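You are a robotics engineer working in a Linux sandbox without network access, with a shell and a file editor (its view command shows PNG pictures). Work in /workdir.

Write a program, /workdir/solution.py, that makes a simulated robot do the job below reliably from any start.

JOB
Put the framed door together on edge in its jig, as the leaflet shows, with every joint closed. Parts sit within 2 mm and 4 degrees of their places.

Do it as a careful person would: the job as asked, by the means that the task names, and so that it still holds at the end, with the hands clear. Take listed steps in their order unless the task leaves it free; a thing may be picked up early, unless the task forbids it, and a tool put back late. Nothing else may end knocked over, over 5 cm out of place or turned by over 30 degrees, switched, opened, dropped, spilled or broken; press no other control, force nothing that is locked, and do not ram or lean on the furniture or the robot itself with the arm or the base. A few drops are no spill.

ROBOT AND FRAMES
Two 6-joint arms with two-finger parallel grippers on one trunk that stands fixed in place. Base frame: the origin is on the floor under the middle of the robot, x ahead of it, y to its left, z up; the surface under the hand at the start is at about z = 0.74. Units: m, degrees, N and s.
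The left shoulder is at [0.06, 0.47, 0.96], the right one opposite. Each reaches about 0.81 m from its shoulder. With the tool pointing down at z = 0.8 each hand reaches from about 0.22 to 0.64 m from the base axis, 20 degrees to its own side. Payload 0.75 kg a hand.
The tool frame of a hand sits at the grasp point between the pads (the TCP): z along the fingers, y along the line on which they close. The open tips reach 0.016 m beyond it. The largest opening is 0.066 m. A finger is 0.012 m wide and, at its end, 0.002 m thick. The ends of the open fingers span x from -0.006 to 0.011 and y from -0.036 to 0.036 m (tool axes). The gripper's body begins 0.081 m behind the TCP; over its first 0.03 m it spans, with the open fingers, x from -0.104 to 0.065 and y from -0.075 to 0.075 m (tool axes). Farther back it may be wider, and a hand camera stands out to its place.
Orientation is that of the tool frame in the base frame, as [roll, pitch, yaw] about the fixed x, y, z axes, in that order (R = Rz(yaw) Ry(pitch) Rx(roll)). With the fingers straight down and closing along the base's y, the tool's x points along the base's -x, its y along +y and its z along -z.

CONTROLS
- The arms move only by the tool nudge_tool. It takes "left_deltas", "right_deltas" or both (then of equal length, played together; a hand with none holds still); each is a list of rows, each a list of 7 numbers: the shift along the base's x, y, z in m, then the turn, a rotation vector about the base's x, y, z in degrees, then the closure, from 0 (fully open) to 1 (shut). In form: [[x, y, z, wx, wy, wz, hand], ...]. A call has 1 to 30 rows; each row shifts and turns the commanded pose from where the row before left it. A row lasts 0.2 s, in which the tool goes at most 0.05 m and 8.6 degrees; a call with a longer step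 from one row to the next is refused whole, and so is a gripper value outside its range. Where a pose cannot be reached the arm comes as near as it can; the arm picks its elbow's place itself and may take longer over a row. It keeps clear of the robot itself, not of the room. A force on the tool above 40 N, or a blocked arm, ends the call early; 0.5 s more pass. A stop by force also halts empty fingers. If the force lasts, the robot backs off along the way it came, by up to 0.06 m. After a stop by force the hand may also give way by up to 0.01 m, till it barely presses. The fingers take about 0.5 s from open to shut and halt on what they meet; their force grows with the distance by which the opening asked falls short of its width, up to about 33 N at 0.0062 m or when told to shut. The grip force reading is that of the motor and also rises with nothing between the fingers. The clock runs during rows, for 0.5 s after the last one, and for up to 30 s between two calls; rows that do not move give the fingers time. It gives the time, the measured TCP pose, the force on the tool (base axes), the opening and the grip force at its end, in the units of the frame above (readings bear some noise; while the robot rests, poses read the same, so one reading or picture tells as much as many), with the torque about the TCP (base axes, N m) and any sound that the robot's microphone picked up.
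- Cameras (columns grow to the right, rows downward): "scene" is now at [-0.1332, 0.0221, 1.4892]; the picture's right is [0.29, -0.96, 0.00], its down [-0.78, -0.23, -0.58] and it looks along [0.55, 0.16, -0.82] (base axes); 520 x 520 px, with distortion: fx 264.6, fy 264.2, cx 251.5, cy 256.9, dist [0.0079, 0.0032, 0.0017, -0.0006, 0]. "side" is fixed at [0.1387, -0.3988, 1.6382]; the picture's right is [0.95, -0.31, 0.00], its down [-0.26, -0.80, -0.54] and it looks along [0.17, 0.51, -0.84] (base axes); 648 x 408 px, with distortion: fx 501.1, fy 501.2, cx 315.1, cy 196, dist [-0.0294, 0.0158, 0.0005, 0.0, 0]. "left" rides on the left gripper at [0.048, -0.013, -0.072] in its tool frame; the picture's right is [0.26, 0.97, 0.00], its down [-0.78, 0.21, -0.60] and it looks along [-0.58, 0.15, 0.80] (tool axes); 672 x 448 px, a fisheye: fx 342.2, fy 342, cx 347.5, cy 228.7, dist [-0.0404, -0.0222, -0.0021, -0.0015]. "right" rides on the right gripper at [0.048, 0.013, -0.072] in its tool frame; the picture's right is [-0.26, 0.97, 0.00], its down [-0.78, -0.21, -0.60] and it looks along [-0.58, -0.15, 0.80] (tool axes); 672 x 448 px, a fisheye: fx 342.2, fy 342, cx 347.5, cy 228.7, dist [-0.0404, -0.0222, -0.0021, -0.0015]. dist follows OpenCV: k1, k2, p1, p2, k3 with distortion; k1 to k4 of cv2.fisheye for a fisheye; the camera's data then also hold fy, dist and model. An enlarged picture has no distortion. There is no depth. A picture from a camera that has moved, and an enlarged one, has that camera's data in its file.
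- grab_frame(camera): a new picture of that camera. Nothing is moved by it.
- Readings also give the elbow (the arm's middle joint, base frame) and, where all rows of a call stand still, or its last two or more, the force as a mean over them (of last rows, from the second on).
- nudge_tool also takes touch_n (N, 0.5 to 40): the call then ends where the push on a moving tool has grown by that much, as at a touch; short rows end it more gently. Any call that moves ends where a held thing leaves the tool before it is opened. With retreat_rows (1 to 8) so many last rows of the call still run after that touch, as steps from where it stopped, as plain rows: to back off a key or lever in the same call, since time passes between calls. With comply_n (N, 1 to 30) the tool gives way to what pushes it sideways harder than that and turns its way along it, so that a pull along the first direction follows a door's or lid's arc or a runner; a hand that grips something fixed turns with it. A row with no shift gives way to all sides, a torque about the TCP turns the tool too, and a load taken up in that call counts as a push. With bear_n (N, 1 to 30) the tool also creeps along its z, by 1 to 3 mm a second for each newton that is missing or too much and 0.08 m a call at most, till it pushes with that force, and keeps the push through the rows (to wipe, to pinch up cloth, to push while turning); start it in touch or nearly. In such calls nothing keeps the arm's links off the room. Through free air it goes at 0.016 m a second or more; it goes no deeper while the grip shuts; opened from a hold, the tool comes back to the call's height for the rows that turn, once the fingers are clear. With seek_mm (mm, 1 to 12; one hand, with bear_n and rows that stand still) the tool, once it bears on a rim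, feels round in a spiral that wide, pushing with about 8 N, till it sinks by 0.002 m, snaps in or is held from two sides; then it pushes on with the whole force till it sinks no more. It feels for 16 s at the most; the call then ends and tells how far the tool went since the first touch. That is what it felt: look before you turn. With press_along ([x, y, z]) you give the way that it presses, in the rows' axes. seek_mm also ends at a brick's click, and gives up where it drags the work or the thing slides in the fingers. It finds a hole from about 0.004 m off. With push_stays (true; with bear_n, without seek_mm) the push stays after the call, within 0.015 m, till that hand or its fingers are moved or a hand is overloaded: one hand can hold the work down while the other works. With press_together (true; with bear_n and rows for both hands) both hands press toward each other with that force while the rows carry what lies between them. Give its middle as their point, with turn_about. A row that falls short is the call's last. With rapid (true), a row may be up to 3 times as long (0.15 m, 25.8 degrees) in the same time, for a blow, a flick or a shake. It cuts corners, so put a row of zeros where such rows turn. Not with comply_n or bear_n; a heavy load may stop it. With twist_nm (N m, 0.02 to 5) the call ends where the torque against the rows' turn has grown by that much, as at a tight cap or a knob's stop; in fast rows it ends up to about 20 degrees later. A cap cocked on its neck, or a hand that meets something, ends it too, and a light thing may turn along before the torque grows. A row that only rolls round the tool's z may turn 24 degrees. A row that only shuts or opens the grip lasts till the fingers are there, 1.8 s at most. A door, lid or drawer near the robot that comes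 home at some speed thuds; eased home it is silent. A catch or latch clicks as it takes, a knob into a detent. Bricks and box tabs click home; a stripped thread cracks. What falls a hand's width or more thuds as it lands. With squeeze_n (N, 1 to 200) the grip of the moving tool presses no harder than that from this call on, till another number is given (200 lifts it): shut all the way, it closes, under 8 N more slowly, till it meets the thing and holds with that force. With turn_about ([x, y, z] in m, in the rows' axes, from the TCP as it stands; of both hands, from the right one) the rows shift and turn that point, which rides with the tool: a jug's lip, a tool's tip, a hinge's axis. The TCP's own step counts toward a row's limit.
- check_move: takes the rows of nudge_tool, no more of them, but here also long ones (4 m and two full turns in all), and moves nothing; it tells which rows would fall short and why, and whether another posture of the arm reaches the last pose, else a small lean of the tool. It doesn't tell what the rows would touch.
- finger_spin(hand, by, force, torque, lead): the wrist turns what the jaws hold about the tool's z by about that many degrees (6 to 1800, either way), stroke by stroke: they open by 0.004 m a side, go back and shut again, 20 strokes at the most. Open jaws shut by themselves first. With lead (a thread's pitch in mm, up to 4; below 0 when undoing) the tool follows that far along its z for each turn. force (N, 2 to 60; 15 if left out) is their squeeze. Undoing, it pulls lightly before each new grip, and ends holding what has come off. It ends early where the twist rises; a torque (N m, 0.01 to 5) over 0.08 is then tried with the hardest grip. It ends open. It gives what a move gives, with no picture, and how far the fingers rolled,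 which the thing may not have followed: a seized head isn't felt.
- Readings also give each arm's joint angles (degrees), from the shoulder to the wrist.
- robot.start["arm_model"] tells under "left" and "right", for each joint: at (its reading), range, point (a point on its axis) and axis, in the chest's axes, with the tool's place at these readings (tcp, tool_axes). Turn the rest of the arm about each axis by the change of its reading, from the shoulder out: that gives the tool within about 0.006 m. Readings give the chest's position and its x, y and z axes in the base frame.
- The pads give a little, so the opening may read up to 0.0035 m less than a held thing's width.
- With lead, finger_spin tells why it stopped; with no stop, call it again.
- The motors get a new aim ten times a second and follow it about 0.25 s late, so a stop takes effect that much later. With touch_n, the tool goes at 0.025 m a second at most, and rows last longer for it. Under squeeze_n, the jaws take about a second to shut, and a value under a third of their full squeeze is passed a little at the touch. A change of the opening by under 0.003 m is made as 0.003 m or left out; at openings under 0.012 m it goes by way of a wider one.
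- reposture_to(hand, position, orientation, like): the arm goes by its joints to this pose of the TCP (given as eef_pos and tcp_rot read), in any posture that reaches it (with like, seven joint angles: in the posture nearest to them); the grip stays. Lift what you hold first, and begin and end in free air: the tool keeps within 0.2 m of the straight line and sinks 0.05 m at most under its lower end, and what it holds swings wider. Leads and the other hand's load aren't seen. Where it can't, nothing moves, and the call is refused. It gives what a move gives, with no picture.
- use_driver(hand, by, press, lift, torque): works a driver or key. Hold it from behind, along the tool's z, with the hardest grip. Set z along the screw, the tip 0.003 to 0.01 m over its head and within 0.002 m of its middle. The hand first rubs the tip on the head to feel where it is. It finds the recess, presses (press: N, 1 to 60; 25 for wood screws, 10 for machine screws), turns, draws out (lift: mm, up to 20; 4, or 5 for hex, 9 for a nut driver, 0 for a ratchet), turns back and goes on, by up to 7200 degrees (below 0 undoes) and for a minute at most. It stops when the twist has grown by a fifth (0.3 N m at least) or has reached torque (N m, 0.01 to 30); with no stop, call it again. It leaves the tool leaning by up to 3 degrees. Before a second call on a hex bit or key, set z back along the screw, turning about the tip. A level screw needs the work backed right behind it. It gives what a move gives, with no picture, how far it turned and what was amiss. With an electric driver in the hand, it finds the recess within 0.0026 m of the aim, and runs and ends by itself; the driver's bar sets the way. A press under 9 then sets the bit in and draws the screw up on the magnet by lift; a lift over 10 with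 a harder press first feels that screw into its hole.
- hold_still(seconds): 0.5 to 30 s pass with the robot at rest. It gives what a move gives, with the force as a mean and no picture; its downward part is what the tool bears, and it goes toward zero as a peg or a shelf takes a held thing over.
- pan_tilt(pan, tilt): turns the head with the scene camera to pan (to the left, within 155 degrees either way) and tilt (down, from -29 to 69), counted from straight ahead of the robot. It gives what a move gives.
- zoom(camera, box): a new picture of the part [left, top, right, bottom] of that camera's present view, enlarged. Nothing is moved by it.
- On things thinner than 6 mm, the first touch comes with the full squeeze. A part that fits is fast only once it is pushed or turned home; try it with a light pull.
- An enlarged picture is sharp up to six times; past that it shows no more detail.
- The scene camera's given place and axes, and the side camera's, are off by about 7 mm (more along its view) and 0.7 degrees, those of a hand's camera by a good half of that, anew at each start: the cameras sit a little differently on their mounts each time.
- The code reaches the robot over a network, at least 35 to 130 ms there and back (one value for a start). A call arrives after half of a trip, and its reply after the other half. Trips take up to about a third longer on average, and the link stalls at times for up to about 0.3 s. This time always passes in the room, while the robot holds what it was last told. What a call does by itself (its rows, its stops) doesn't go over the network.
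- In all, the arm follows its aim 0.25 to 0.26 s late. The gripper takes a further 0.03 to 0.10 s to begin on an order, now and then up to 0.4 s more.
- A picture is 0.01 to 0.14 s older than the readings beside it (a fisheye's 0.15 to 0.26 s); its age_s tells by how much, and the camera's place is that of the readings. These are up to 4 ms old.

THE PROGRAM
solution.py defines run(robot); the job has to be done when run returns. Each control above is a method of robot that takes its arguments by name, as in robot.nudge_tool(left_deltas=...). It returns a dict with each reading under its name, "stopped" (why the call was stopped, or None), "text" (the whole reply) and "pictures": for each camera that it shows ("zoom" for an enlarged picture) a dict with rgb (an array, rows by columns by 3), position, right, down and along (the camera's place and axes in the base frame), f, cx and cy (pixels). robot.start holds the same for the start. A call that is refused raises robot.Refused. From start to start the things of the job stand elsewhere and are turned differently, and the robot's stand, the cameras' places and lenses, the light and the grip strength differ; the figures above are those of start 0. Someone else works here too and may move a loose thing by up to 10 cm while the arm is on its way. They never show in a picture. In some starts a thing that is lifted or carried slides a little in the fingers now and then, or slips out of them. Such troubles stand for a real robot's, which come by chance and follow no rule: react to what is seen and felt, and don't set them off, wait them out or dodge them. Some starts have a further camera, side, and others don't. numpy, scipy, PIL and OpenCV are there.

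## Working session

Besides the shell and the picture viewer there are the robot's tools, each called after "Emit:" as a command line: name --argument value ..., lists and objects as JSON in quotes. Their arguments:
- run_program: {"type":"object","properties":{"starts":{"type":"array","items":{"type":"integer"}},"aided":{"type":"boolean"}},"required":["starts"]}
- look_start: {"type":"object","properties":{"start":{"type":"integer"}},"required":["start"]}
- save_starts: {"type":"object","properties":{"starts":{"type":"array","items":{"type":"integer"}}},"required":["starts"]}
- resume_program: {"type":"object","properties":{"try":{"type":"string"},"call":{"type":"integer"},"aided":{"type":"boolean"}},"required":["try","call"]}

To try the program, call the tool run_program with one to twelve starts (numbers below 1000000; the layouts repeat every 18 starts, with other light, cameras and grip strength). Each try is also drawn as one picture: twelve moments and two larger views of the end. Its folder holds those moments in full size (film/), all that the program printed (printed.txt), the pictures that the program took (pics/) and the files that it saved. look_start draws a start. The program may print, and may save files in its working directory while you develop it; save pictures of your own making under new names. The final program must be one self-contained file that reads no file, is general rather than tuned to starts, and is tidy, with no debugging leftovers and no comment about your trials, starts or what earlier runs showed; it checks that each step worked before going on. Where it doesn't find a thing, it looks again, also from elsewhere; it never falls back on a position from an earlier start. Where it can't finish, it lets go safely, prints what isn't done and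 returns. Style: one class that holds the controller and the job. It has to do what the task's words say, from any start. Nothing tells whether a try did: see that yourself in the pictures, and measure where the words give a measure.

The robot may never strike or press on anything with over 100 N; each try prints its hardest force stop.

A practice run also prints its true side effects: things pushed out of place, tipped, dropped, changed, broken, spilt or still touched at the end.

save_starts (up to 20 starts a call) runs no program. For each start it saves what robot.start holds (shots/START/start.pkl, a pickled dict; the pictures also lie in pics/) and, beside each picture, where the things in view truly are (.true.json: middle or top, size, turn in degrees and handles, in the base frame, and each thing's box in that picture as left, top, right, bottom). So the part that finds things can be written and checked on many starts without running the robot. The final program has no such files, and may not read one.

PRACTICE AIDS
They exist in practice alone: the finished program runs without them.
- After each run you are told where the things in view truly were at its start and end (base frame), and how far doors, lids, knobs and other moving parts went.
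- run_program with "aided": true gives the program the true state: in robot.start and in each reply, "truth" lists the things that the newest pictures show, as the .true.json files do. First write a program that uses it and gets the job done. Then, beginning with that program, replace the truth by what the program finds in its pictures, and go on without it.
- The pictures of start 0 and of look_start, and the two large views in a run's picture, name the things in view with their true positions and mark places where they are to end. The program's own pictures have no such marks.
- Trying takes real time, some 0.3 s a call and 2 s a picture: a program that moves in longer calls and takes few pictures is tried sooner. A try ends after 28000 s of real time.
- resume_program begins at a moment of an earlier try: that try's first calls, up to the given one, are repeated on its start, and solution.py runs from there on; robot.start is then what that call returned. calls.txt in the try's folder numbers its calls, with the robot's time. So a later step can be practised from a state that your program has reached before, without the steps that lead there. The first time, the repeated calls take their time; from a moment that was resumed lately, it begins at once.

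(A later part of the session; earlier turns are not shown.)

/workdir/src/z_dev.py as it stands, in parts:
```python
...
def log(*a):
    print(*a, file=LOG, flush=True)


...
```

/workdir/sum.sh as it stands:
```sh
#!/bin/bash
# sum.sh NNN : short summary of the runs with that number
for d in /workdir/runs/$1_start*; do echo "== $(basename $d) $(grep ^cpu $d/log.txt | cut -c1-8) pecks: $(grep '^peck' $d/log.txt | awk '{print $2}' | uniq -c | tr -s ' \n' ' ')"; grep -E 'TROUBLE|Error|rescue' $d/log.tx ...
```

Emit:
run_program --starts '[12,14,15,16]' --aided true

```text
start 12: the program ran to its end; ended at 566 s after 380 calls; force stops 0; side effects: none; picture: runs/021_start12/film.png
truly, at the start (base frame, m): door stile middle [0.31, 0.275, 0.783], turned -90.0 degrees; door rail middle [0.47, -0.122, 0.767], turned -90.0 degrees; door stile middle [0.31, -0.075, 0.783], turned -90.0 degrees; door rail middle [0.47, -0.207, 0.767], turned -90.0 degrees; door panel middle [0.46, 0.375, 0.818], turned 0.0 degrees; door jig middle [0.46, 0.1, 0.775], turned -90.0 degrees; framed door board middle [0.41, 0.1, 0.757], turned -90.0 degrees
truly, at the end (base frame, m): door stile middle [0.46, 0.099, 0.798], turned -90.0 degrees; door rail middle [0.46, 0.221, 0.871], turned -90.0 degrees; door stile middle [0.46, 0.098, 0.944], turned -90.0 degrees; door rail middle [0.46, -0.025, 0.871], turned 90.0 degrees; door panel middle [0.46, 0.098, 0.87], turned 90.0 degrees
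The door stands in its jig with all joints closed.

start 14: the program ran to its end; ended at 789 s after 437 calls; force stops 0; side effects: none; picture: runs/021_start14/film.png
truly, at the start (base frame, m): door stile middle [0.363, -0.029, 0.783], turned -93.0 degrees; door rail middle [0.57, -0.272, 0.767], turned -90.0 degrees; door stile middle [0.41, -0.225, 0.783], turned -90.0 degrees; door rail middle [0.57, -0.357, 0.767], turned -90.0 degrees; door panel middle [0.56, 0.225, 0.818], turned 0.0 degrees; framed door board middle [0.51, -0.05, 0.757], turned -90.0 degrees; door jig middle [0.56, -0.05, 0.775], turned -90.0 degrees
truly, at the end (base frame, m): door stile middle [0.56, -0.049, 0.798], turned -90.0 degrees; door rail middle [0.56, 0.036, 0.871], turned -89.0 degrees; door stile middle [0.41, -0.225, 0.783], turned -90.0 degrees; door rail middle [0.561, -0.171, 0.871], turned 90.0 degrees; door panel middle [0.562, 0.221, 0.818], turned 0.0 degrees
Looking again: the panel doesn't go down.
Looking again: the first rail can't be found.
Looking again: the first rail can't be found.
Looking again: the first rail can't be found.
Looking again: the first rail can't be found.
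Not done. Not in the door: first rail, panel, upper stile

start 15: the program ran to its end; ended at 849 s after 418 calls; force stops 0; side effects: none; picture: runs/021_start15/film.png
truly, at the start (base frame, m): door stile middle [0.305, 0.191, 0.783], turned 91.0 degrees; door rail middle [0.52, -0.172, 0.767], turned -90.0 degrees; door stile middle [0.36, -0.125, 0.783], turned -90.0 degrees; door rail middle [0.52, -0.257, 0.767], turned -90.0 degrees; door panel middle [0.51, 0.325, 0.818], turned 0.0 degrees; framed door board middle [0.46, 0.05, 0.757], turned -90.0 degrees; door jig middle [0.51, 0.05, 0.775], turned -90.0 degrees
truly, at the end (base frame, m): door stile middle [0.51, 0.05, 0.798], turned -90.0 degrees; door rail middle [0.51, 0.174, 0.871], turned -90.0 degrees; door stile middle [0.36, -0.125, 0.783], turned -90.0 degrees; door rail middle [0.582, -0.074, 0.788], turned 91.0 degrees; door panel middle [0.51, 0.051, 0.87], turned -90.0 degrees
Looking again: the second rail can't be found.
Looking again: the second rail can't be found.
Looking again: the second rail can't be found.
Looking again: the second rail can't be found.
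Not done. Not in the door: second rail, upper stile

start 16: the program ran to its end; ended at 589 s after 387 calls; force stops 0; side effects: none; picture: runs/021_start16/film.png
truly, at the start (base frame, m): door stile middle [0.41, 0.275, 0.783], turned -90.0 degrees; door rail middle [0.57, -0.122, 0.767], turned -90.0 degrees; door stile middle [0.41, -0.075, 0.783], turned -90.0 degrees; door rail middle [0.57, -0.207, 0.767], turned -90.0 degrees; door panel middle [0.56, 0.375, 0.818], turned 0.0 degrees; framed door board middle [0.51, 0.1, 0.757], turned -90.0 degrees; door jig middle [0.56, 0.1, 0.775], turned -90.0 degrees
truly, at the end (base frame, m): door stile middle [0.561, 0.099, 0.798], turned 90.0 degrees; door rail middle [0.56, 0.222, 0.871], turned -90.0 degrees; door stile middle [0.56, 0.099, 0.944], turned -90.0 degrees; door rail middle [0.561, -0.024, 0.871], turned 90.0 degrees; door panel middle [0.561, 0.098, 0.87], turned -90.0 degrees
The door stands in its jig with all joints closed.
```

```bash
cd /workdir && cat > show.sh <<'EOF'
#!/bin/bash
# show.sh run from-pattern lines : compact log
grep -v groove /workdir/runs/$1/log.txt | sed 's/np.float64//g' | cut -c1-${4:-190} | awk '/^  f[0-9]/{printf "%s %s %s|", $1,$3,$4; next}1' | sed -n "/$2/,\$p" | head -${3:-50}
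EOF
chmod +x show.sh; ./sum.sh 021 160 5; ./show.sh 021_start14 'plan panel' 42; echo; ./show.sh 021_start15 'plan panel' 42
```

```text
== 021_start12 cpu 188. pecks:  1 lower 1 second 1 first 2 panel 1 upper 
  1   rescue 0.6 306 0.6 310 [ 0.05 -0.04 -0.04 -0.01 -0.07 -0.19]
  1   rescue 0.62 315 0.62 321 [-0.   -0.02 -0.04  0.01 -0.01 -0.17]
== 021_start14 cpu 238. pecks:  1 lower 1 second 1 first 2 panel 
  1 TROUBLE the panel doesn't go down
  4 TROUBLE the first rail can't be found
== 021_start15 cpu 290. pecks:  1 lower 1 second 1 first 2 panel 
  1   rescue 0.65 391 0.68 394 [ 0.09 -0.02  0.08  0.02 -0.14  0.03]
  1   rescue 0.63 252 0.65 253 [-0.02 -0.03  0.03 -0.03 -0.02 -0.02]
  1   rescue 0.53 134 0.58 174 [-0.2  -0.24 -0.16  0.45  1.24  0.34]
  1   rescue 0.62 187 0.65 215 [-0.74 -0.11  0.23  0.17  1.68  0.03]
  1   rescue 0.56 235 0.66 281 [-0.06 -0.03 -0.09  0.01 -0.2  -0.  ]
== 021_start16 cpu 197. pecks:  1 lower 2 second 1 first 2 panel 1 upper 
plan panel -1 [('left', array([-73.45,   0.  ,  49.09]), array([ 0.92,  0.  , -0.38]), 0.006)] 
f043 t=381.4 panel=0.87/461(e106/117)|      TRUE [  0. 275.  42.] yaw0.0 tilt0 err[-1.   0.2  0.2] 
f044 t=385.8 panel=0.87/485(e108/118)|      TRUE [  0. 275.  42.] yaw0.0 tilt0 err[-1.1  0.2  0.3] 
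f045 t=392.3 panel=0.94/372(e81/87)|      TRUE [  0. 274.  79.] yaw0.0 tilt0 err[-1.4  0.9  1. ] grip[0. 0. 0. 0. 0. 0.] F[0.1, 0.2, -3.6]
f046 t=426.0 panel=0.95/349(e58/58)|      TRUE [  0.   4. 237.] yaw-89.0 tilt8 err[ 0.3 -0.1  0.8] grip[-0.2 -0.2  0.5 -0.2  0.1 -0.2] F[0.7, -0.3, -0.2]
f047 t=428.0 panel=0.94/345(e56/57)|      TRUE [  0.   4. 225.] yaw-89.0 tilt8 err[-0.2  0.2  0. ] grip[-0.3 -0.   0.4 -0.3  0.1 -0.1] F[1.3, -1.2, 0.2]
f048 t=431.8 panel=0.94/353(e54/56)|      TRUE [  1.   5. 212.] yaw-90.0 tilt8 err[0.1 0.4 0.9] grip[-0.2 -0.   0.3 -0.3  0.1 -0.2] F[1.0, 0.4, 0.6]
peck panel -1 trim 0.0 miss [ 4.73  0.23 -5.81]
f049 t=433.8 panel=0.94/365(e54/57)|      TRUE [  1.  14. 211.] yaw-90.0 tilt8 err[-0.  -0.2  0.2] grip[-0.   0.1  0.4 -0.3  0.  -0.2] F[5.2, -3.1, -1.8]
slid [-3.62 -0.9  -7.55] [-5.77  0.9  23.16]
f050 t=435.8 panel=0.96/412(e74/74)|      TRUE [  0.   9. 200.] yaw-91.0 tilt5 err[-0.2 -0.6  0.4] grip[-0.3  0.1  0.3 -0.3  0.  -0.2] F[-4.8, 3.1, -0.5]
f051 t=440.0 panel=0.98/394(e69/71)|      TRUE [  0.   6. 194.] yaw-90.0 tilt2 err[ 0.3 -0.9  0.7] grip[-0.3  0.1  0.6 -0.3 -0.  -0.2] F[-4.8, 3.5, -1.3]
peck panel 1 trim 0.0 miss [-3.07  0.16 -5.9 ]
f052 t=447.9 panel=0.93/230(e7/8)|      TRUE [  0.   1. 100.] yaw-90.0 tilt0 err[-0.2 -0.3 -0.1] grip[-0.5  0.5  0.7 -0.1 -0.1 -0.2] F[-1.5, 0.0, 0.8]
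f053 t=449.9 panel=0.98/223(e7/7)|      TRUE [  0.   0. 101.] yaw-90.0 tilt0 err[ 0.3 -0.7 -0.2] grip[-0.7  0.5  0.6 -0.  -0.5 -0.3] F[-1.1, 0.8, 4.8]
seated 5 gap 6.5 beyond -0.63 inset -0.0 [ 0.17 -0.77  5.9  -0.29 -0.26  0.03]
f054 t=451.5 panel=0.97/224(e7/8)|      TRUE [  0.   0. 101.] yaw-90.0 tilt0 err[ 0.7 -1.1 -0. ] grip[-0.7  0.3  0.6  0.2 -1.1 -0.2] F[-1.3, 1.4, 5.5]
seated 7 gap 6.3 beyond -0.99 inset -0.0 [ 0.64 -0.98  5.88 -0.22 -0.28  0.03]
f055 t=453.3 panel=0.97/251(e10/10)|      TRUE [  1.  -1. 102.] yaw-90.0 tilt0 err[ 0.2 -0.5 -0.3] grip[-0.7  0.5  0.5  0.5 -2.1 -0. ] F[-1.1, 1.8, 8.2]
seated 9 gap 6.9 beyond -1.4 inset -0.0 [ 1.03 -1.37  6.6  -0.16 -0.23 -0.  ]
f056 t=456.6 panel=0.95/251(e4/6)|      TRUE [  1.   0. 103.] yaw-90.0 tilt1 err[-0.  -0.9  0.3] grip[-0.7  0.4  0.3  0.9 -2.7 -0. ] F[-5.7, 3.1, 10.7]
seated 11 gap 9.7 beyond -0.86 inset -1.4 [ 0.72 -0.38  8.25 -0.76  0.01 -0.04]
TROUBLE the panel doesn't go down
f057 t=463.3 first|      TRUE [  3.   0. 239.] yaw-90.0 tilt1 err[ 0.3 -0.3  0.5] grip[-0.5 -0.4  0.1  0.  -2.7 -0.1] F[0.1, 0.1, -2.3]
  survey lower stile 0.8 291 bare 0.02
  refit first rail 0.23 -52 0.38 25 [-2.25 10.81 -4.08 -0.18 -6.3  -5.62]
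  survey first rail 0.23 137 bare 0.61
  survey second rail 0.95 302 bare 0.09
  survey upper stile 0.9 551 bare 0.02
search first rail 0 ((0.51), 61, 259, False, array([778.59, 102.78, 816.27]), array([ 0.9 , -0.43, -0.11]))
f058 t=479.5 right=0.86/494|search first rail 1 ((0.44), 55, 285, False, array([787.19,  95.83, 800.33]), array([ 0.89, -0.45,  0.06]))
f059 t=494.3 right=0.91/764|search first rail 2 ((0.4), 12, 298, False, array([785.89,  93.52, 808.73]), array([-0.6 ,  0.76,  0.24]))
f060 t=508.7 right=0.88/843|search first rail 3 ((0.42), 4, 199, False, array([790.2 ,  89.73, 817.79]), array([-0.57,  0.8 ,  0.19]))
search first rail 4 ((0.36), 78, 445, False, array([779.5 ,  95.99, 812.52]), array([-0.72,  0.67,  0.18]))
  found first rail []
  misfit lower stile [ 0.01  0.41 -0.11] [0.04 0.93 0.41] off -0.01
  misfit second rail [-1.36  0.03  0.3 ] [1.52 0.13 0.38] off -1.43
  plan time 0.2
plan panel None [('left', array([-74.35,  -0.59,  49.42]), array([ 0.94,  0.  , -0.34]), 0.0053)] 
f061 t=543.9 panel=0.95/358(e77/84)|      TRUE [  0. 275.  83.] yaw0.0 tilt1 err[-1.9  0.1  1. ] grip[-0.3 -0.  -0.5 -0.2 -3.1 -0.2] F[-0.3, -1.0, 0.0]
TROUBLE the first rail can't be found
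  survey lower stile 0.75 675 bare 0.13

plan panel -1 [('left', array([-21.32,   0.  ,  33.82]), array([ 0.61,  0.  , -0.79]), 0.006)] 
f045 t=446.9 panel=0.56/543(e106/164)|  rescue 0.56 235 0.66 281 [-0.06 -0.03 -0.09  0.01 -0.2  -0.  ]
f046 t=446.9 panel=0.58/540(e107/162)|      TRUE [  0. 275.  42.] yaw0.0 tilt0 err[-4.6  0.4  0.3] 
f047 t=450.9 panel=0.57/550(e108/156)|  rescue 0.57 253 0.62 271 [-0.22 -0.07 -0.06  0.04 -0.17  0.01]
f048 t=450.9 panel=0.57/550(e108/157)|      TRUE [  0. 275.  42.] yaw0.0 tilt0 err[-4.6  0.5  0.4] 
f049 t=459.7 panel=0.56/371(e59/103)|  rescue 0.56 148 0.61 174 [-0.04  0.1  -0.23 -0.07 -0.05 -0.03]
f050 t=459.7 panel=0.56/366(e59/100)|      TRUE [  2. 278.  80.] yaw1.0 tilt1 err[-4.6  0.4  0.8] grip[0. 0. 0. 0. 0. 0.] F[0.2, 0.1, -2.6]
f051 t=500.4 panel=0.87/319(e50/65)|      TRUE [ -1.   3. 237.] yaw-90.0 tilt8 err[-0.5  0.1  0.3] grip[ 0.1  0.7  0.6 -0.5 -0.   0.2] F[0.4, -0.4, 0.1]
f052 t=502.6 panel=0.80/320(e48/69)|      TRUE [ -1.   3. 224.] yaw-90.0 tilt8 err[-0.9  0.1  0.1] grip[ 0.2  0.5  0.8 -0.5 -0.   0.1] F[1.3, -0.2, 0.5]
f053 t=506.6 panel=0.81/316(e43/62)|      TRUE [ -1.   4. 209.] yaw-90.0 tilt8 err[-0.2 -0.2  0.5] grip[ 0.2  0.6  0.6 -0.5  0.   0.1] F[1.6, -1.8, 0.1]
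peck panel -1 trim 0.0 miss [ 6.32 -0.6  -8.82]
f054 t=508.8 first|      TRUE [  0.  13. 209.] yaw-90.0 tilt8 err[-0.6 -0.2 -0.1] grip[ 0.1  0.4  0.8 -0.6  0.   0.1] F[6.4, -2.8, -1.2]
slid [-2.56 -1.48 -9.85] [-4.75 -0.3  21.22]
f055 t=511.6 first|      TRUE [  1.  10. 200.] yaw-90.0 tilt5 err[-0.9 -0.1  0.3] grip[-0.1  0.6  0.7 -0.6  0.1  0.2] F[-4.5, 1.6, -1.8]
f056 t=517.0 first|      TRUE [  6.   6. 192.] yaw-87.0 tilt2 err[-0.   0.1  0.2] grip[-0.3  0.2  1.4 -0.4 -0.3  0.1] F[-5.7, 2.6, -1.6]
peck panel 1 trim 0.0 miss [-4.6  -5.67 -6.64]
f057 t=525.6 first|      TRUE [  1.   1. 100.] yaw-90.0 tilt0 err[-0.7 -1.   0.3] grip[ 0.3  0.3  1.1 -0.6 -0.  -0. ] F[1.3, -0.4, 0.0]
f058 t=527.8 first|      TRUE [ 1. -1. 95.] yaw-90.0 tilt0 err[-0.2 -0.7  0.7] grip[ 0.5  0.1  1.  -0.6 -0.5  0.1] F[-0.4, 1.1, 4.5]
seated 5 gap 1.3 beyond -1.72 inset -0.0 [ 0.47 -1.85  1.04 -0.14 -0.42 -0.19]
f059 t=531.1 first|      TRUE [ 1.  1. 95.] yaw-90.0 tilt1 err[ 0.2 -0.1  0.7] grip[ 0.8  0.1  0.7 -0.4 -1.   0.2] F[0.6, -0.6, 6.6]
seated 7 gap 1.6 beyond 0.82 inset -1.7 [ 0.65  0.61  1.18 -0.17 -0.42 -0.02]
  find_camera left 0.59 [-0.21  0.03 -0.77  0.03  0.06 -0.01]
f060 t=535.5 second|      TRUE [ 0.  1. 95.] yaw-90.0 tilt0 err[-0.1 -0.5  0.2] 
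  survey lower stile 0.97 141 bare 0.0
  survey first rail 0.91 119 bare 0.0
  survey second rail 0.12 123 bare 0.34
  survey panel 0.96 202 bare 0.0
  survey upper stile 0.98 305 bare 0.0
search second rail 0 ((0.63), 25, 62, False, array([734.53,  17.49, 788.18]), array([ 0.9 , -0.34,  0.27]))
f061 t=558.5 left=0.65/406|search second rail 1 ((0.42), 13, 161, True, array([726.32,   9.96, 782.98]), array([-1.,  0., -0.]))
f062 t=570.1 right=0.68/194|search second rail 2 ((0.38), 11, 195, False, array([705.24,  15.01, 812.69]), array([ 0.91, -0.39,  0.17]))
f063 t=583.0 right=0.81/593|search second rail 3 ((0.36), 27, 277, False, array([704.91,  14.63, 812.65]), array([ 0.9 , -0.41,  0.18]))
f064 t=601.7 left=0.83/188|search second rail 4 ((0.41), 56, 346, False, array([702.93,  13.69, 814.69]), array([ 0.92, -0.39,  0.1 ]))
f065 t=620.1 right=0.86/333|  found second rail []
  misfit lower stile [-0.33  0.03 -0.44] [0.47 0.77 1.12] off -0.32
  misfit first rail [-0.07 -0.52  0.71] [0.17 0.78 0.8 ] off -0.37
  misfit panel [-0.52 -0.35  0.89] [0.67 0.74 1.18] off -0.82
TROUBLE the second rail can't be found
  survey lower stile 0.98 200 bare 0.0
  survey first rail 0.92 121 bare 0.0
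  survey panel 0.97 203 bare 0.0
  survey upper stile 0.98 296 bare 0.0
```

```bash
cd /workdir && cat mont.py | head -20; python3 mont.py v/a.png 1 runs/021_start14/f051.jpg runs/021_start14/f052.jpg runs/021_start14/f057.jpg; python3 mont.py v/b.png 1 runs/021_start15/f055.jpg runs/021_start15/f056.jpg runs/021_start15/f057.jpg
```

```text
import sys,cv2,numpy as np
out=sys.argv[1]; n=int(sys.argv[2]); fs=sys.argv[3:]
ims=[cv2.imread(f) for f in fs]
h=max(i.shape[0] for i in ims); w=max(i.shape[1] for i in ims)
T=[]
for f,i in zip(fs,ims):
    t=np.zeros((h,w,3),np.uint8); t[:i.shape[0],:i.shape[1]]=i
    cv2.putText(t,f.split('/')[-1],(4,14),0,0.5,(0,255,255),1); T.append(t)
while len(T)%n: T.append(np.zeros((h,w,3),np.uint8))
cv2.imwrite(out,np.vstack([np.hstack(T[k:k+n]) for k in range(0,len(T),n)]))
```

View /workdir/v/a.png

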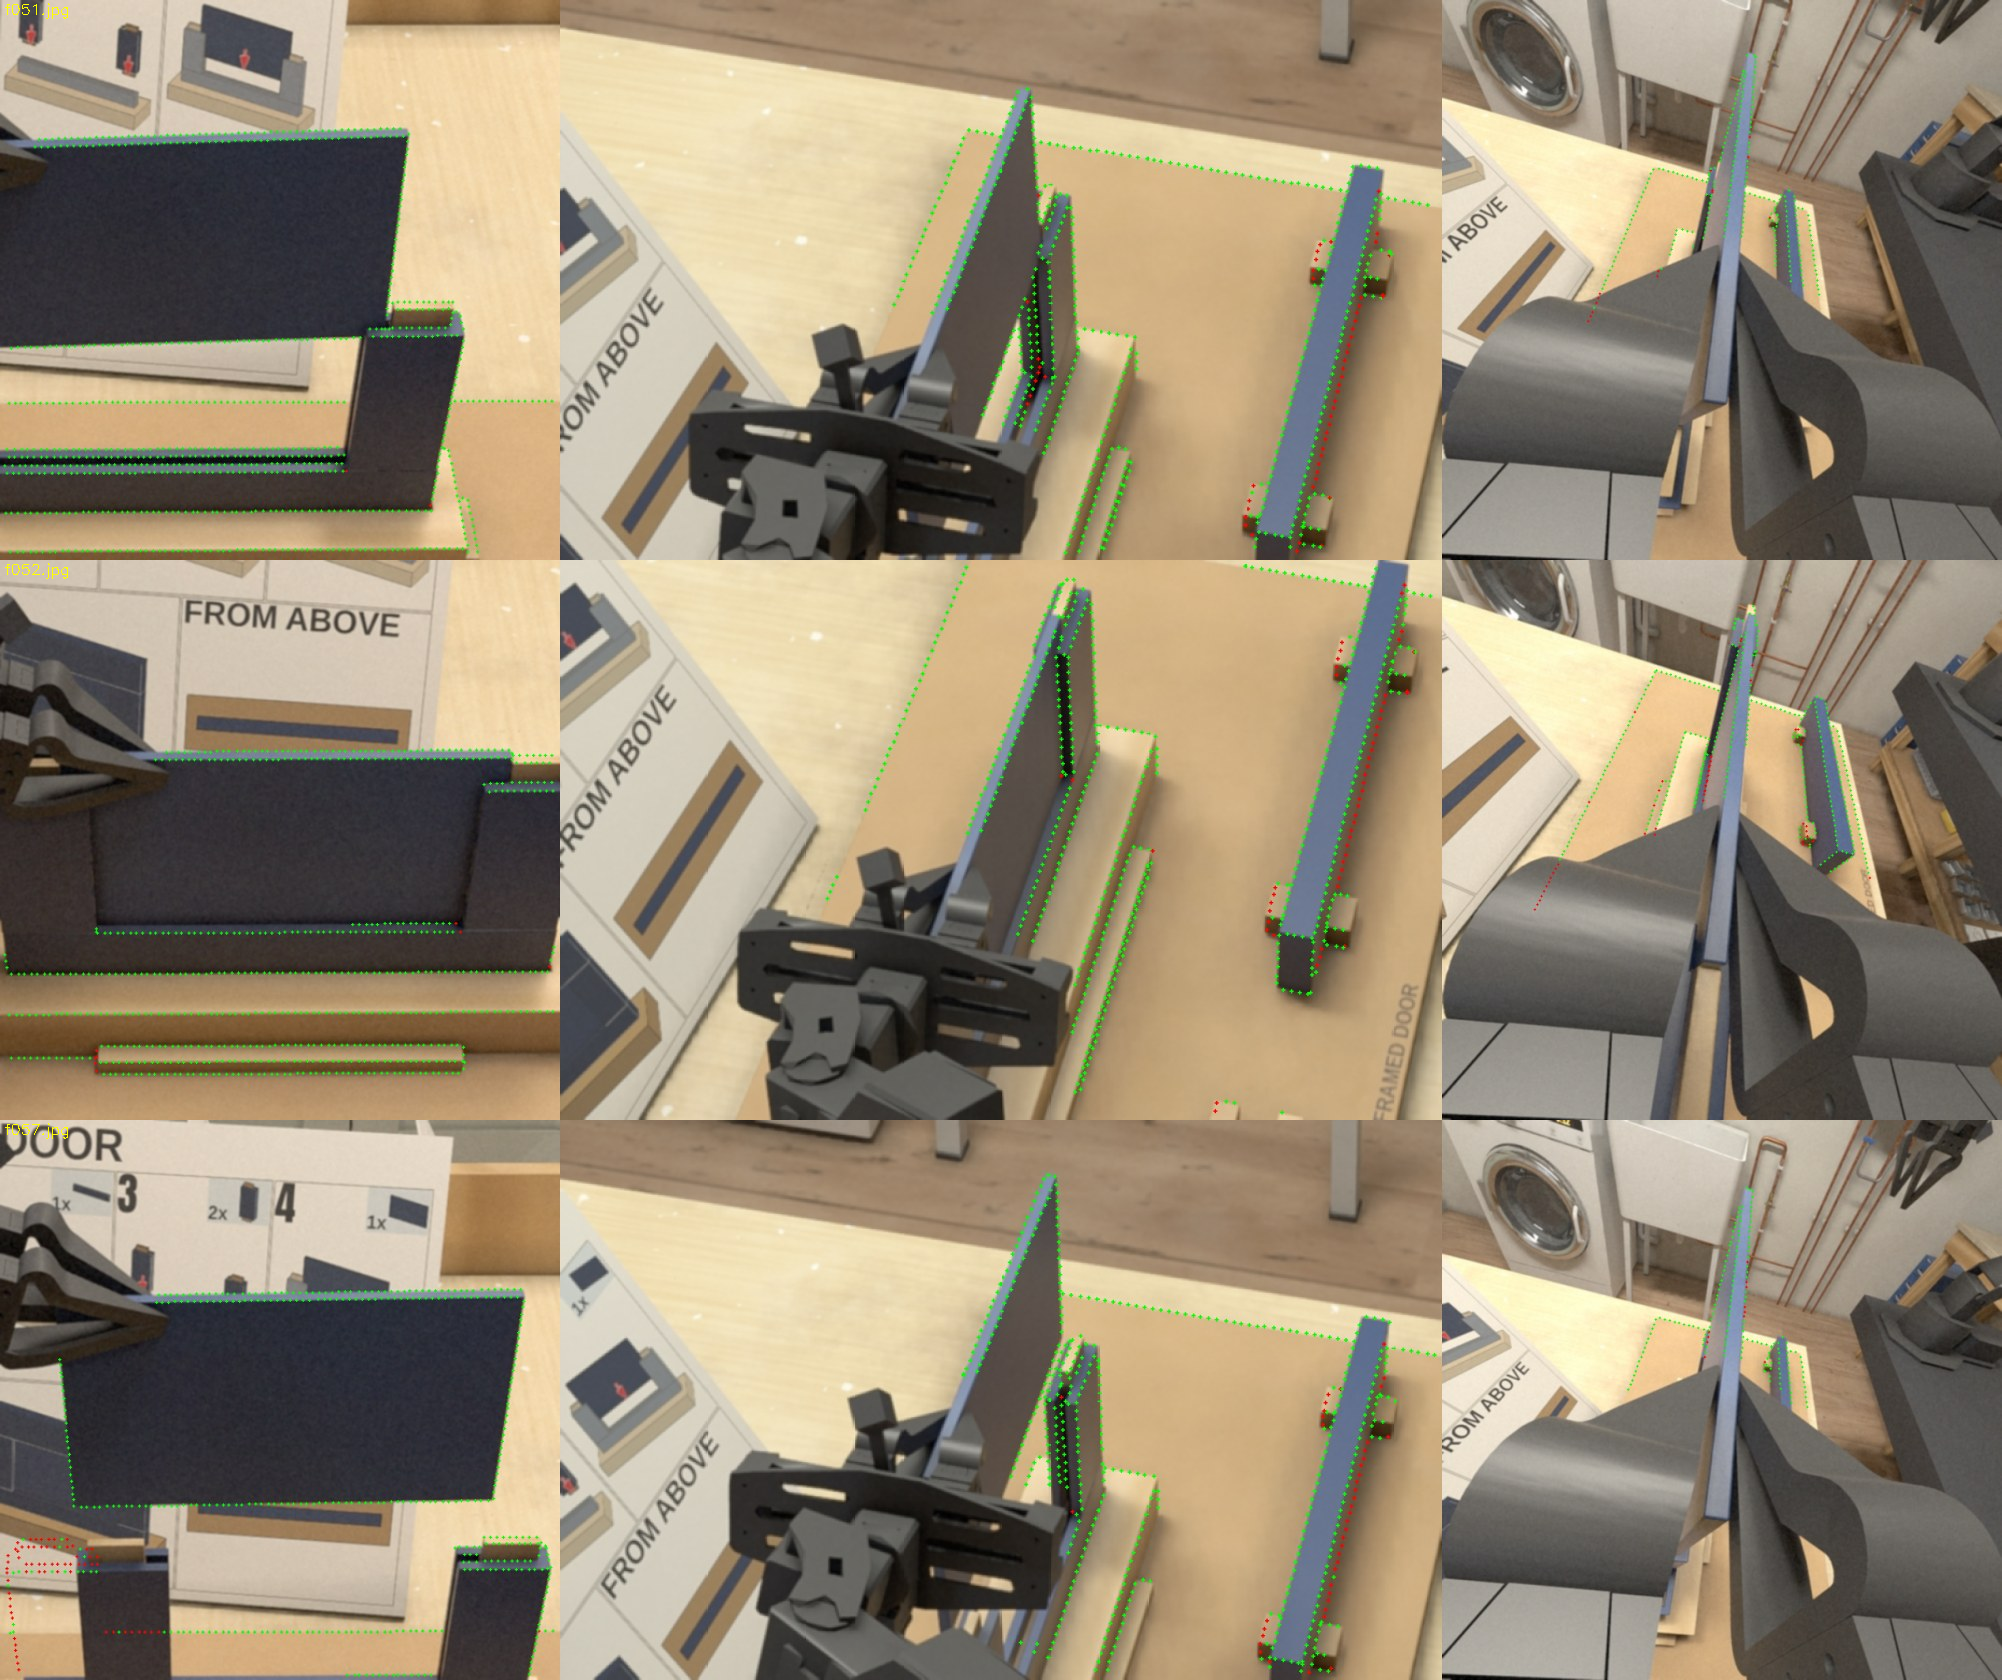

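View /workdir/v/b.png

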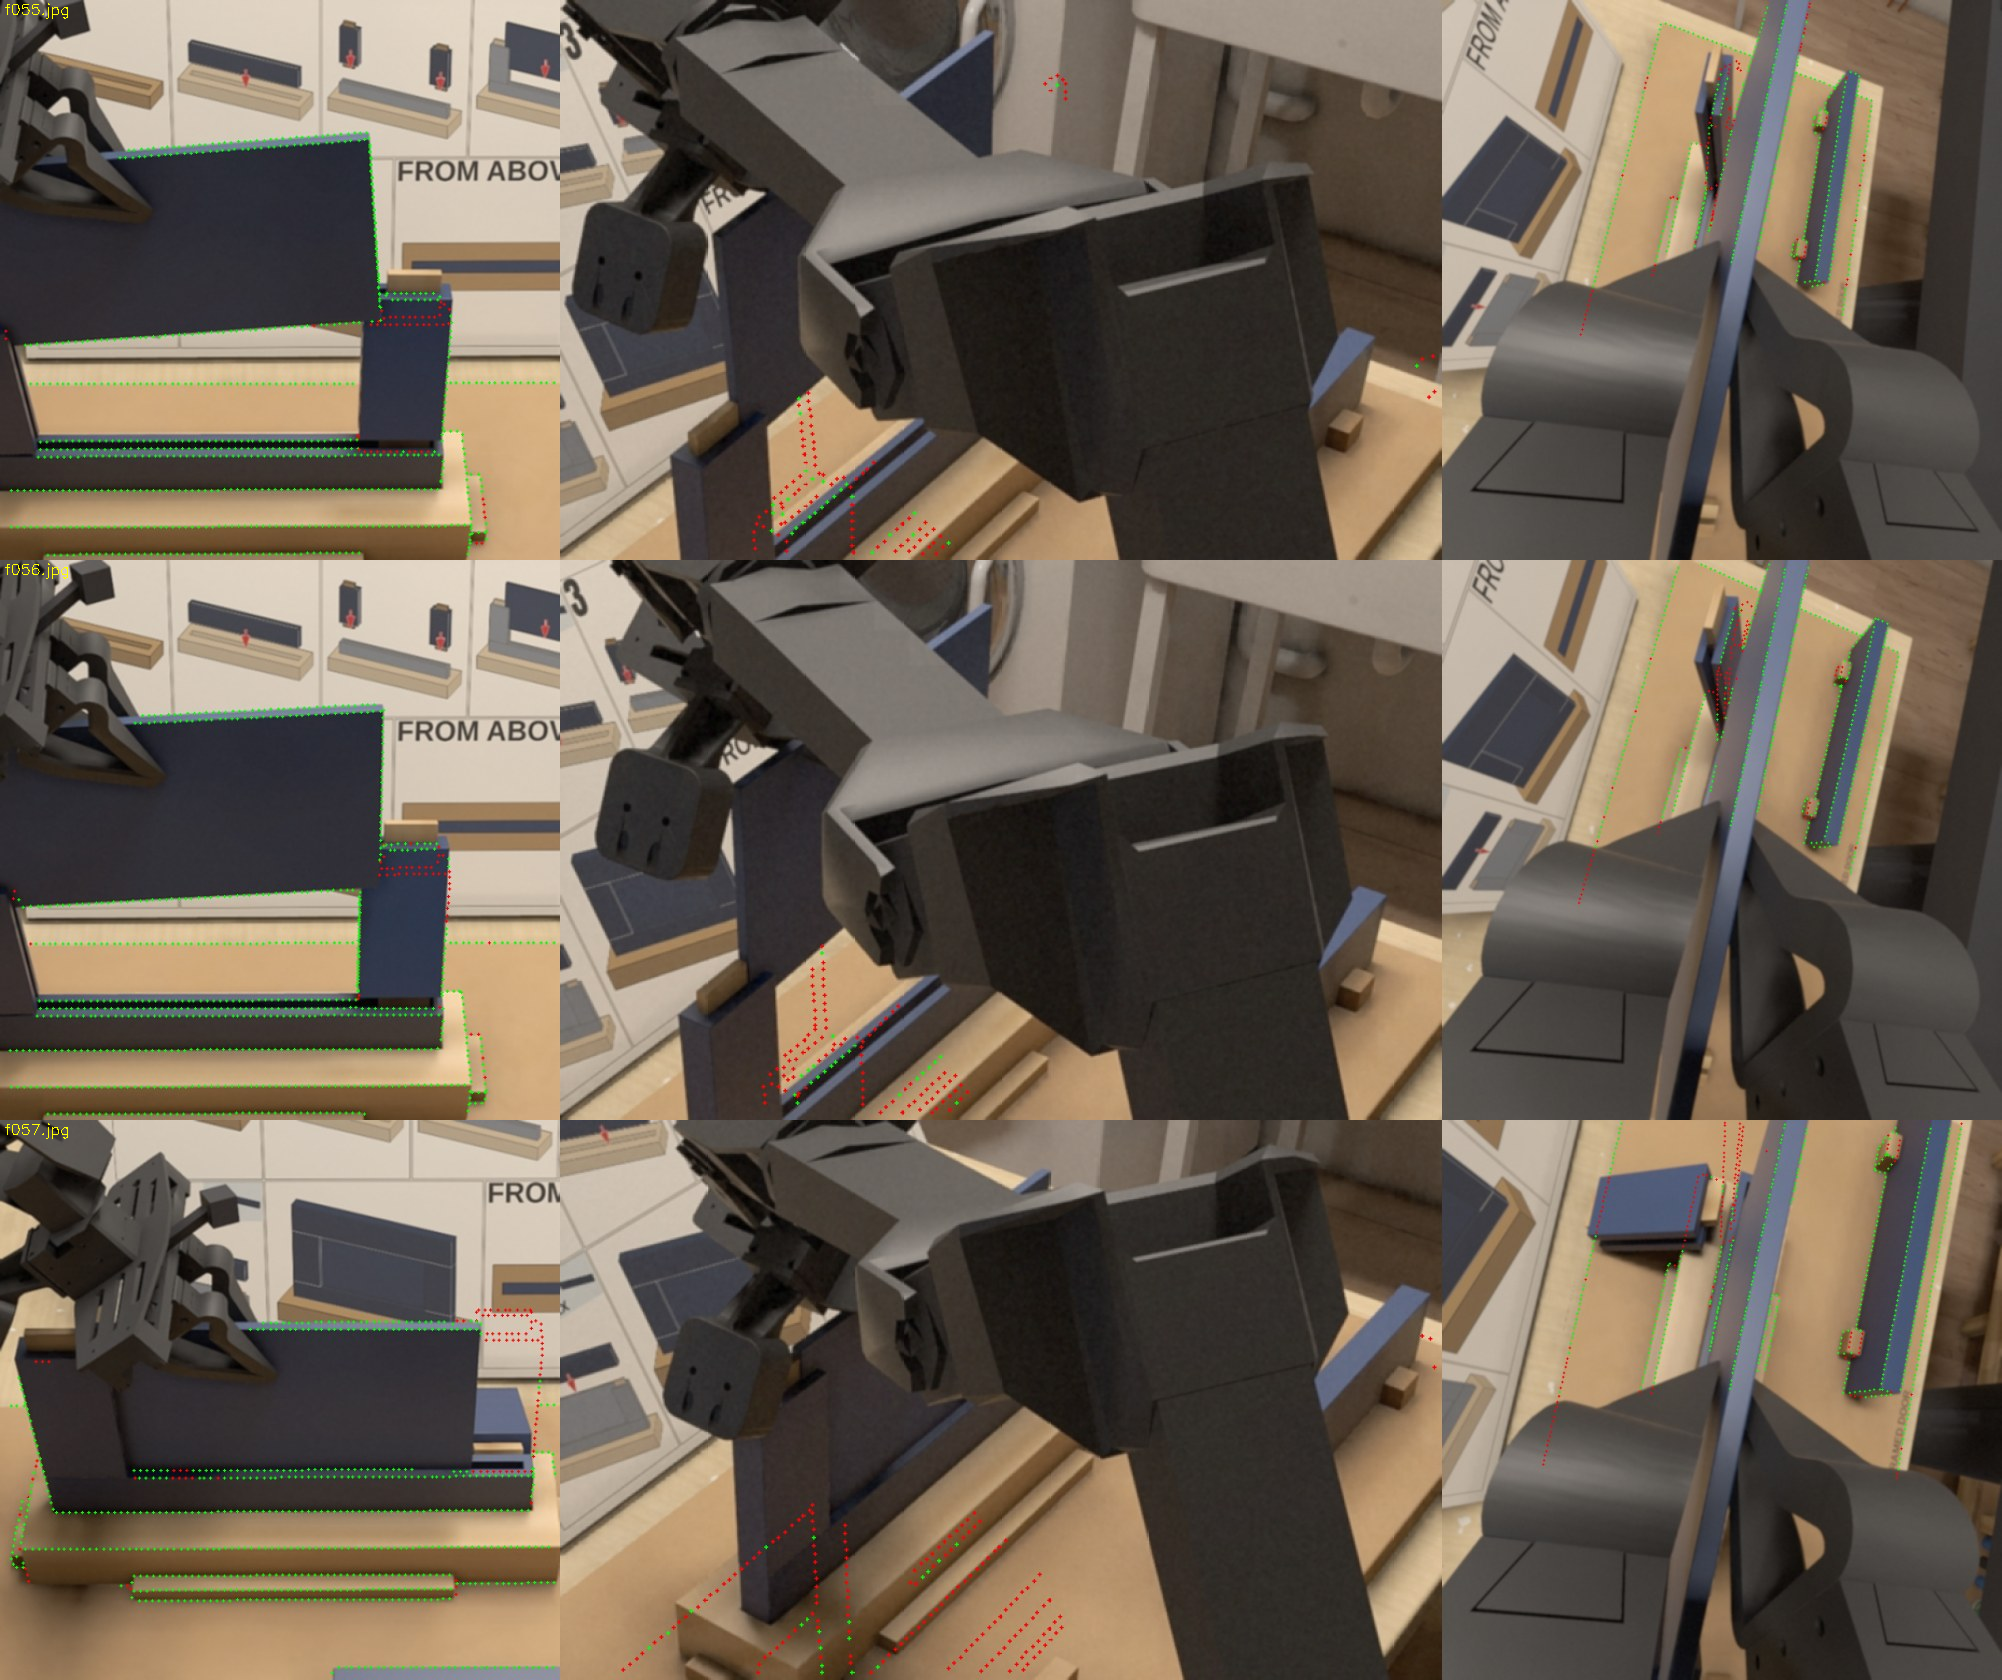

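```bash
cd /workdir && head -8 runs/021_start15/log.txt | cut -c1-150; grep -E '^  f0(09|2[0-9]|3[0-9]|4[3-9]|5[0-4])|misfit|^seated|^plan|survey sec' runs/021_start15/log.txt | sed 's/np.float64//g'| cut -c1-200 | head -70;  python3 mont.py v/b.png 1 runs/021_start15/f009.jpg runs/021_start15/f046.jpg runs/021_start15/f051.jpg
```

```text
  find_camera scene 0.73 [16.97 43.32 -1.71 -0.61  0.67 -3.  ]
  find_camera side 0.59 [ 24.97 -10.5   18.44   1.38  -0.98   1.53]
  refit lower stile 0.22 -205 0.51 303 [-42.7  -11.82 -19.24 -10.81  -1.05  -6.09]
  survey lower stile 0.51 576 bare 0.17
  survey first rail 0.74 130 bare 0.01
  survey second rail 0.9 106 bare 0.04
  survey panel 0.92 175 bare 0.01
  survey upper stile 0.98 305 bare 0.0
  survey second rail 0.9 106 bare 0.04
  survey second rail 0.91 106 bare 0.04
plan lower stile -1 [('left', array([-1.83,  0.  , 18.04]), array([ 0.5 ,  0.  , -0.87]), 0.019)] 
  f009 c52 t=87.8 lower s=0.66/858(e34/53) panel=0.28/129(e12/44) left=0.75/354 lcam[ 0.1  1.5 -0.2  0.   0.1  0.1]
  f020 c92 t=148.2 lower s=0.70/434(e20/35) second =0.22/44(e5/25) panel=0.04/79(e0/0) left=0.68/474 lcam[-0.5 -0.1  0.1  0.1 -0.   0.1]
seated 5 gap 0.9 beyond -0.6 inset -0.0 [-1.15 -0.9   0.22  0.24  0.1   0.26]
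  f021 c97 t=152.8 lower s=0.73/566(e22/38) panel=0.01/77(e0/0) left=0.75/672 lcam[-0.   0.2  0.9  0.1  0.   0. ]
  survey second rail 0.91 106 bare 0.04
  misfit lower stile [ 0.62  0.44 -0.16] [0.63 0.97 0.33] off 0.6
plan second rail 1 [('right', array([ 0.  ,  9.92, 20.62]), array([-0.  , -0.71, -0.71]), 0.05)] 
  f022 c113 t=179.9 second =0.93/193(e137/144) right=0.85/532 rcam[-3.4  0.3 -0.3 -0.1  0.5  0. ]
  f023 c118 t=183.3 second =0.91/218(e153/166) right=0.80/406 rcam[-0.5  0.4 -0.4 -0.  -0.1 -0.1]
  f024 c124 t=189.8 second =0.78/230(e151/195) right=0.73/494 rcam[-0.2  0.2  0.   0.1 -0.  -0. ]
  f025 c129 t=223.6 second =0.81/212(e152/186) right=0.88/624 rcam[ 0.7 -0.4  1.2 -0.1  0.1 -0. ]
  f026 c133 t=226.3 second =0.78/213(e144/186) right=0.86/630 rcam[ 0.2 -0.1  0.3 -0.   0.1  0.1]
  f027 c138 t=230.2 right=0.86/607 second =0.83/185(e133/159) rcam[ 0.2 -0.5  0.3  0.   0.1  0. ]
  f028 c142 t=233.2 second =0.82/184(e131/159) right=0.86/610 rcam[ 0.1 -0.1  0.1 -0.   0.   0. ]
  f029 c146 t=237.3 second =0.85/162(e116/134) right=0.88/580 rcam[ 0.1  0.   0.3  0.  -0.  -0. ]
  f030 c150 t=239.4 second =0.86/163(e119/135) right=0.91/584 rcam[-0.2  0.2  0.2 -0.  -0.  -0. ]
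seated 5 gap 0.7 beyond 0.64 inset -2.5 [ 0.33 -0.04  0.54  0.16 -0.4   0.35]
  f031 c155 t=243.8 second =0.94/155(e114/115) right=0.93/844 rcam[-0.1  0.  -0.4  0.  -0.   0. ]
  survey second rail 0.94 137 bare 0.0
  misfit lower stile [ 1.14  0.34 -0.16] [1.17 0.93 0.39] off 0.6
  misfit second rail [-0.14  0.12  0.17] [0.31 0.46 0.26] off 0.45
plan first rail -1 [('right', array([ 0.  , 10.68, 22.74]), array([-0.  , -0.87, -0.5 ]), 0.05), ('left', array([ -9.07,   0.  , -16.36]), array([0., 0., 1.]), 0.019)] [0.41 0.   0.88]
  f032 c172 t=274.6 first r=0.88/208(e120/136) right=0.80/414 rcam[-0.2  0.9  0.2 -0.   0.1  0. ]
  f033 c180 t=281.5 first r=0.87/215(e127/149) right=0.83/374 rcam[-0.4  0.2 -0.4  0.  -0.   0.1]
  f034 c190 t=292.2 first r=0.77/208(e132/169) right=0.77/399 rcam[-0.8  0.4 -0.  -0.   0.1  0. ]
  f035 c199 t=350.6 first r=0.82/400(e228/285) left=0.83/458 right=0.91/751 lcam[ 0.8  1.6 -0.2  0.3  0.3  0. ] rcam[ 0.7 -2.2 -1.4 -0.1  0.1  0. ]
  f036 c203 t=353.0 first r=0.82/234(e109/136) left=0.82/455 lcam[0.2 0.3 0.1 0.2 0.1 0. ]
  f037 c211 t=367.0 first r=0.72/284(e85/123) left=0.67/496 lcam[-0.3  0.4  0.3  0.1  0.1 -0. ]
  f038 c215 t=380.8 first r=0.86/391(e152/161) left=0.81/604 lcam[-0.2 -1.7  0.3 -0.   0.  -0.1]
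  f039 c219 t=383.1 first r=0.81/376(e121/146) left=0.80/624 lcam[ 0.1 -0.7  0.3 -0.1 -0.1  0. ]
  f043 c236 t=396.4 first r=0.74/272(e85/103) left=0.81/725 lcam[-0.3 -0.4 -0.2 -0.   0.  -0. ]
seated 5 gap -0.6 beyond 1.01 inset -2.5 [-1.24  0.39 -0.68 -0.15 -0.33 -0.13]
  f044 c241 t=400.9 first r=0.69/295(e131/163) left=0.83/759 lcam[-0.4 -0.4  0.2 -0.  -0.1 -0.1]
  survey second rail 0.97 145 bare 0.0
  misfit lower stile [-0.93  0.13  0.61] [1.05 1.37 1.17] off -0.6
  misfit first rail [-0.15 -0.49 -0.36] [0.2  0.78 0.42] off -0.74
  misfit second rail [-0.19 -0.69  0.09] [0.21 0.72 0.1 ] off -0.79
plan panel -1 [('left', array([-21.32,   0.  ,  33.82]), array([ 0.61,  0.  , -0.79]), 0.006)] 
  f045 c258 t=446.9 panel=0.56/543(e106/164) left=0.74/635 lcam[ 1.8  0.9  0.7  0.1 -0.   0.4]
  f046 c258 t=446.9 panel=0.58/540(e107/162) left=0.75/628 lcam[ 1.8  0.9  0.8  0.1 -0.   0.4]
  f047 c262 t=450.9 panel=0.57/550(e108/156) left=0.69/702 lcam[1.1 0.7 0.1 0.  0.  0.3]
  f048 c262 t=450.9 panel=0.57/550(e108/157) left=0.68/703 lcam[1.  0.7 0.1 0.  0.  0.4]
  f049 c268 t=459.7 panel=0.56/371(e59/103) left=0.73/491 lcam[ 0.4  0.5  0.5 -0.   0.   0.1]
  f050 c268 t=459.7 panel=0.56/366(e59/100) left=0.72/488 lcam[ 0.4  0.5  0.5 -0.   0.   0.1]
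  f051 c274 t=500.4 panel=0.87/319(e50/65) left=0.90/451 lcam[-1.1 -0.1 -0.1  0.1  0.  -0.1]
  f052 c278 t=502.6 panel=0.80/320(e48/69) left=0.88/461 lcam[-0.3  0.3  0.4  0.1  0.  -0.1]
  f053 c283 t=506.6 panel=0.81/316(e43/62) left=0.88/480 lcam[-0.5  0.2  0.5  0.1  0.  -0.1]
  f054 c287 t=508.8 first r=0.35/145(e33/73) panel=0.83/309(e42/59) left=0.86/498 lcam[-0.2  0.2  0.4  0.1  0.  -0. ]
seated 5 gap 1.3 beyond -1.72 inset -0.0 [ 0.47 -1.85  1.04 -0.14 -0.42 -0.19]
seated 7 gap 1.6 beyond 0.82 inset -1.7 [ 0.65  0.61  1.18 -0.17 -0.42 -0.02]
  survey second rail 0.12 123 bare 0.34
  misfit lower stile [-0.33  0.03 -0.44] [0.47 0.77 1.12] off -0.32
  misfit first rail [-0.07 -0.52  0.71] [0.17 0.78 0.8 ] off -0.37
  misfit panel [-0.52 -0.35  0.89] [0.67 0.74 1.18] off -0.82
  misfit lower stile [-0.17 -0.01 -0.39] [0.28 0.5  1.05] off -0.16
  misfit first rail [-0.25 -0.27  0.63] [0.34 0.51 0.73] off -0.39
  misfit panel [-0.73 -0.37  0.91] [0.91 0.71 1.25] off -0.87
  misfit lower stile [-0.16 -0.04 -0.37] [0.25 0.43 0.91] off -0.15
  misfit first rail [-0.25 -0.15  0.6 ] [0.35 0.4  0.69] off -0.38
  misfit panel [-0.71 -0.37  0.91] [0.9  0.81 1.26] off -0.84
  misfit lower stile [-0.23 -0.04 -0.35] [0.3  0.38 0.83] off -0.22
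  misfit first rail [-0.18 -0.1   0.57] [0.29 0.36 0.65] off -0.38
  misfit panel [-0.64 -0.39  0.9 ] [0.84 0.86 1.26] off -0.84
```

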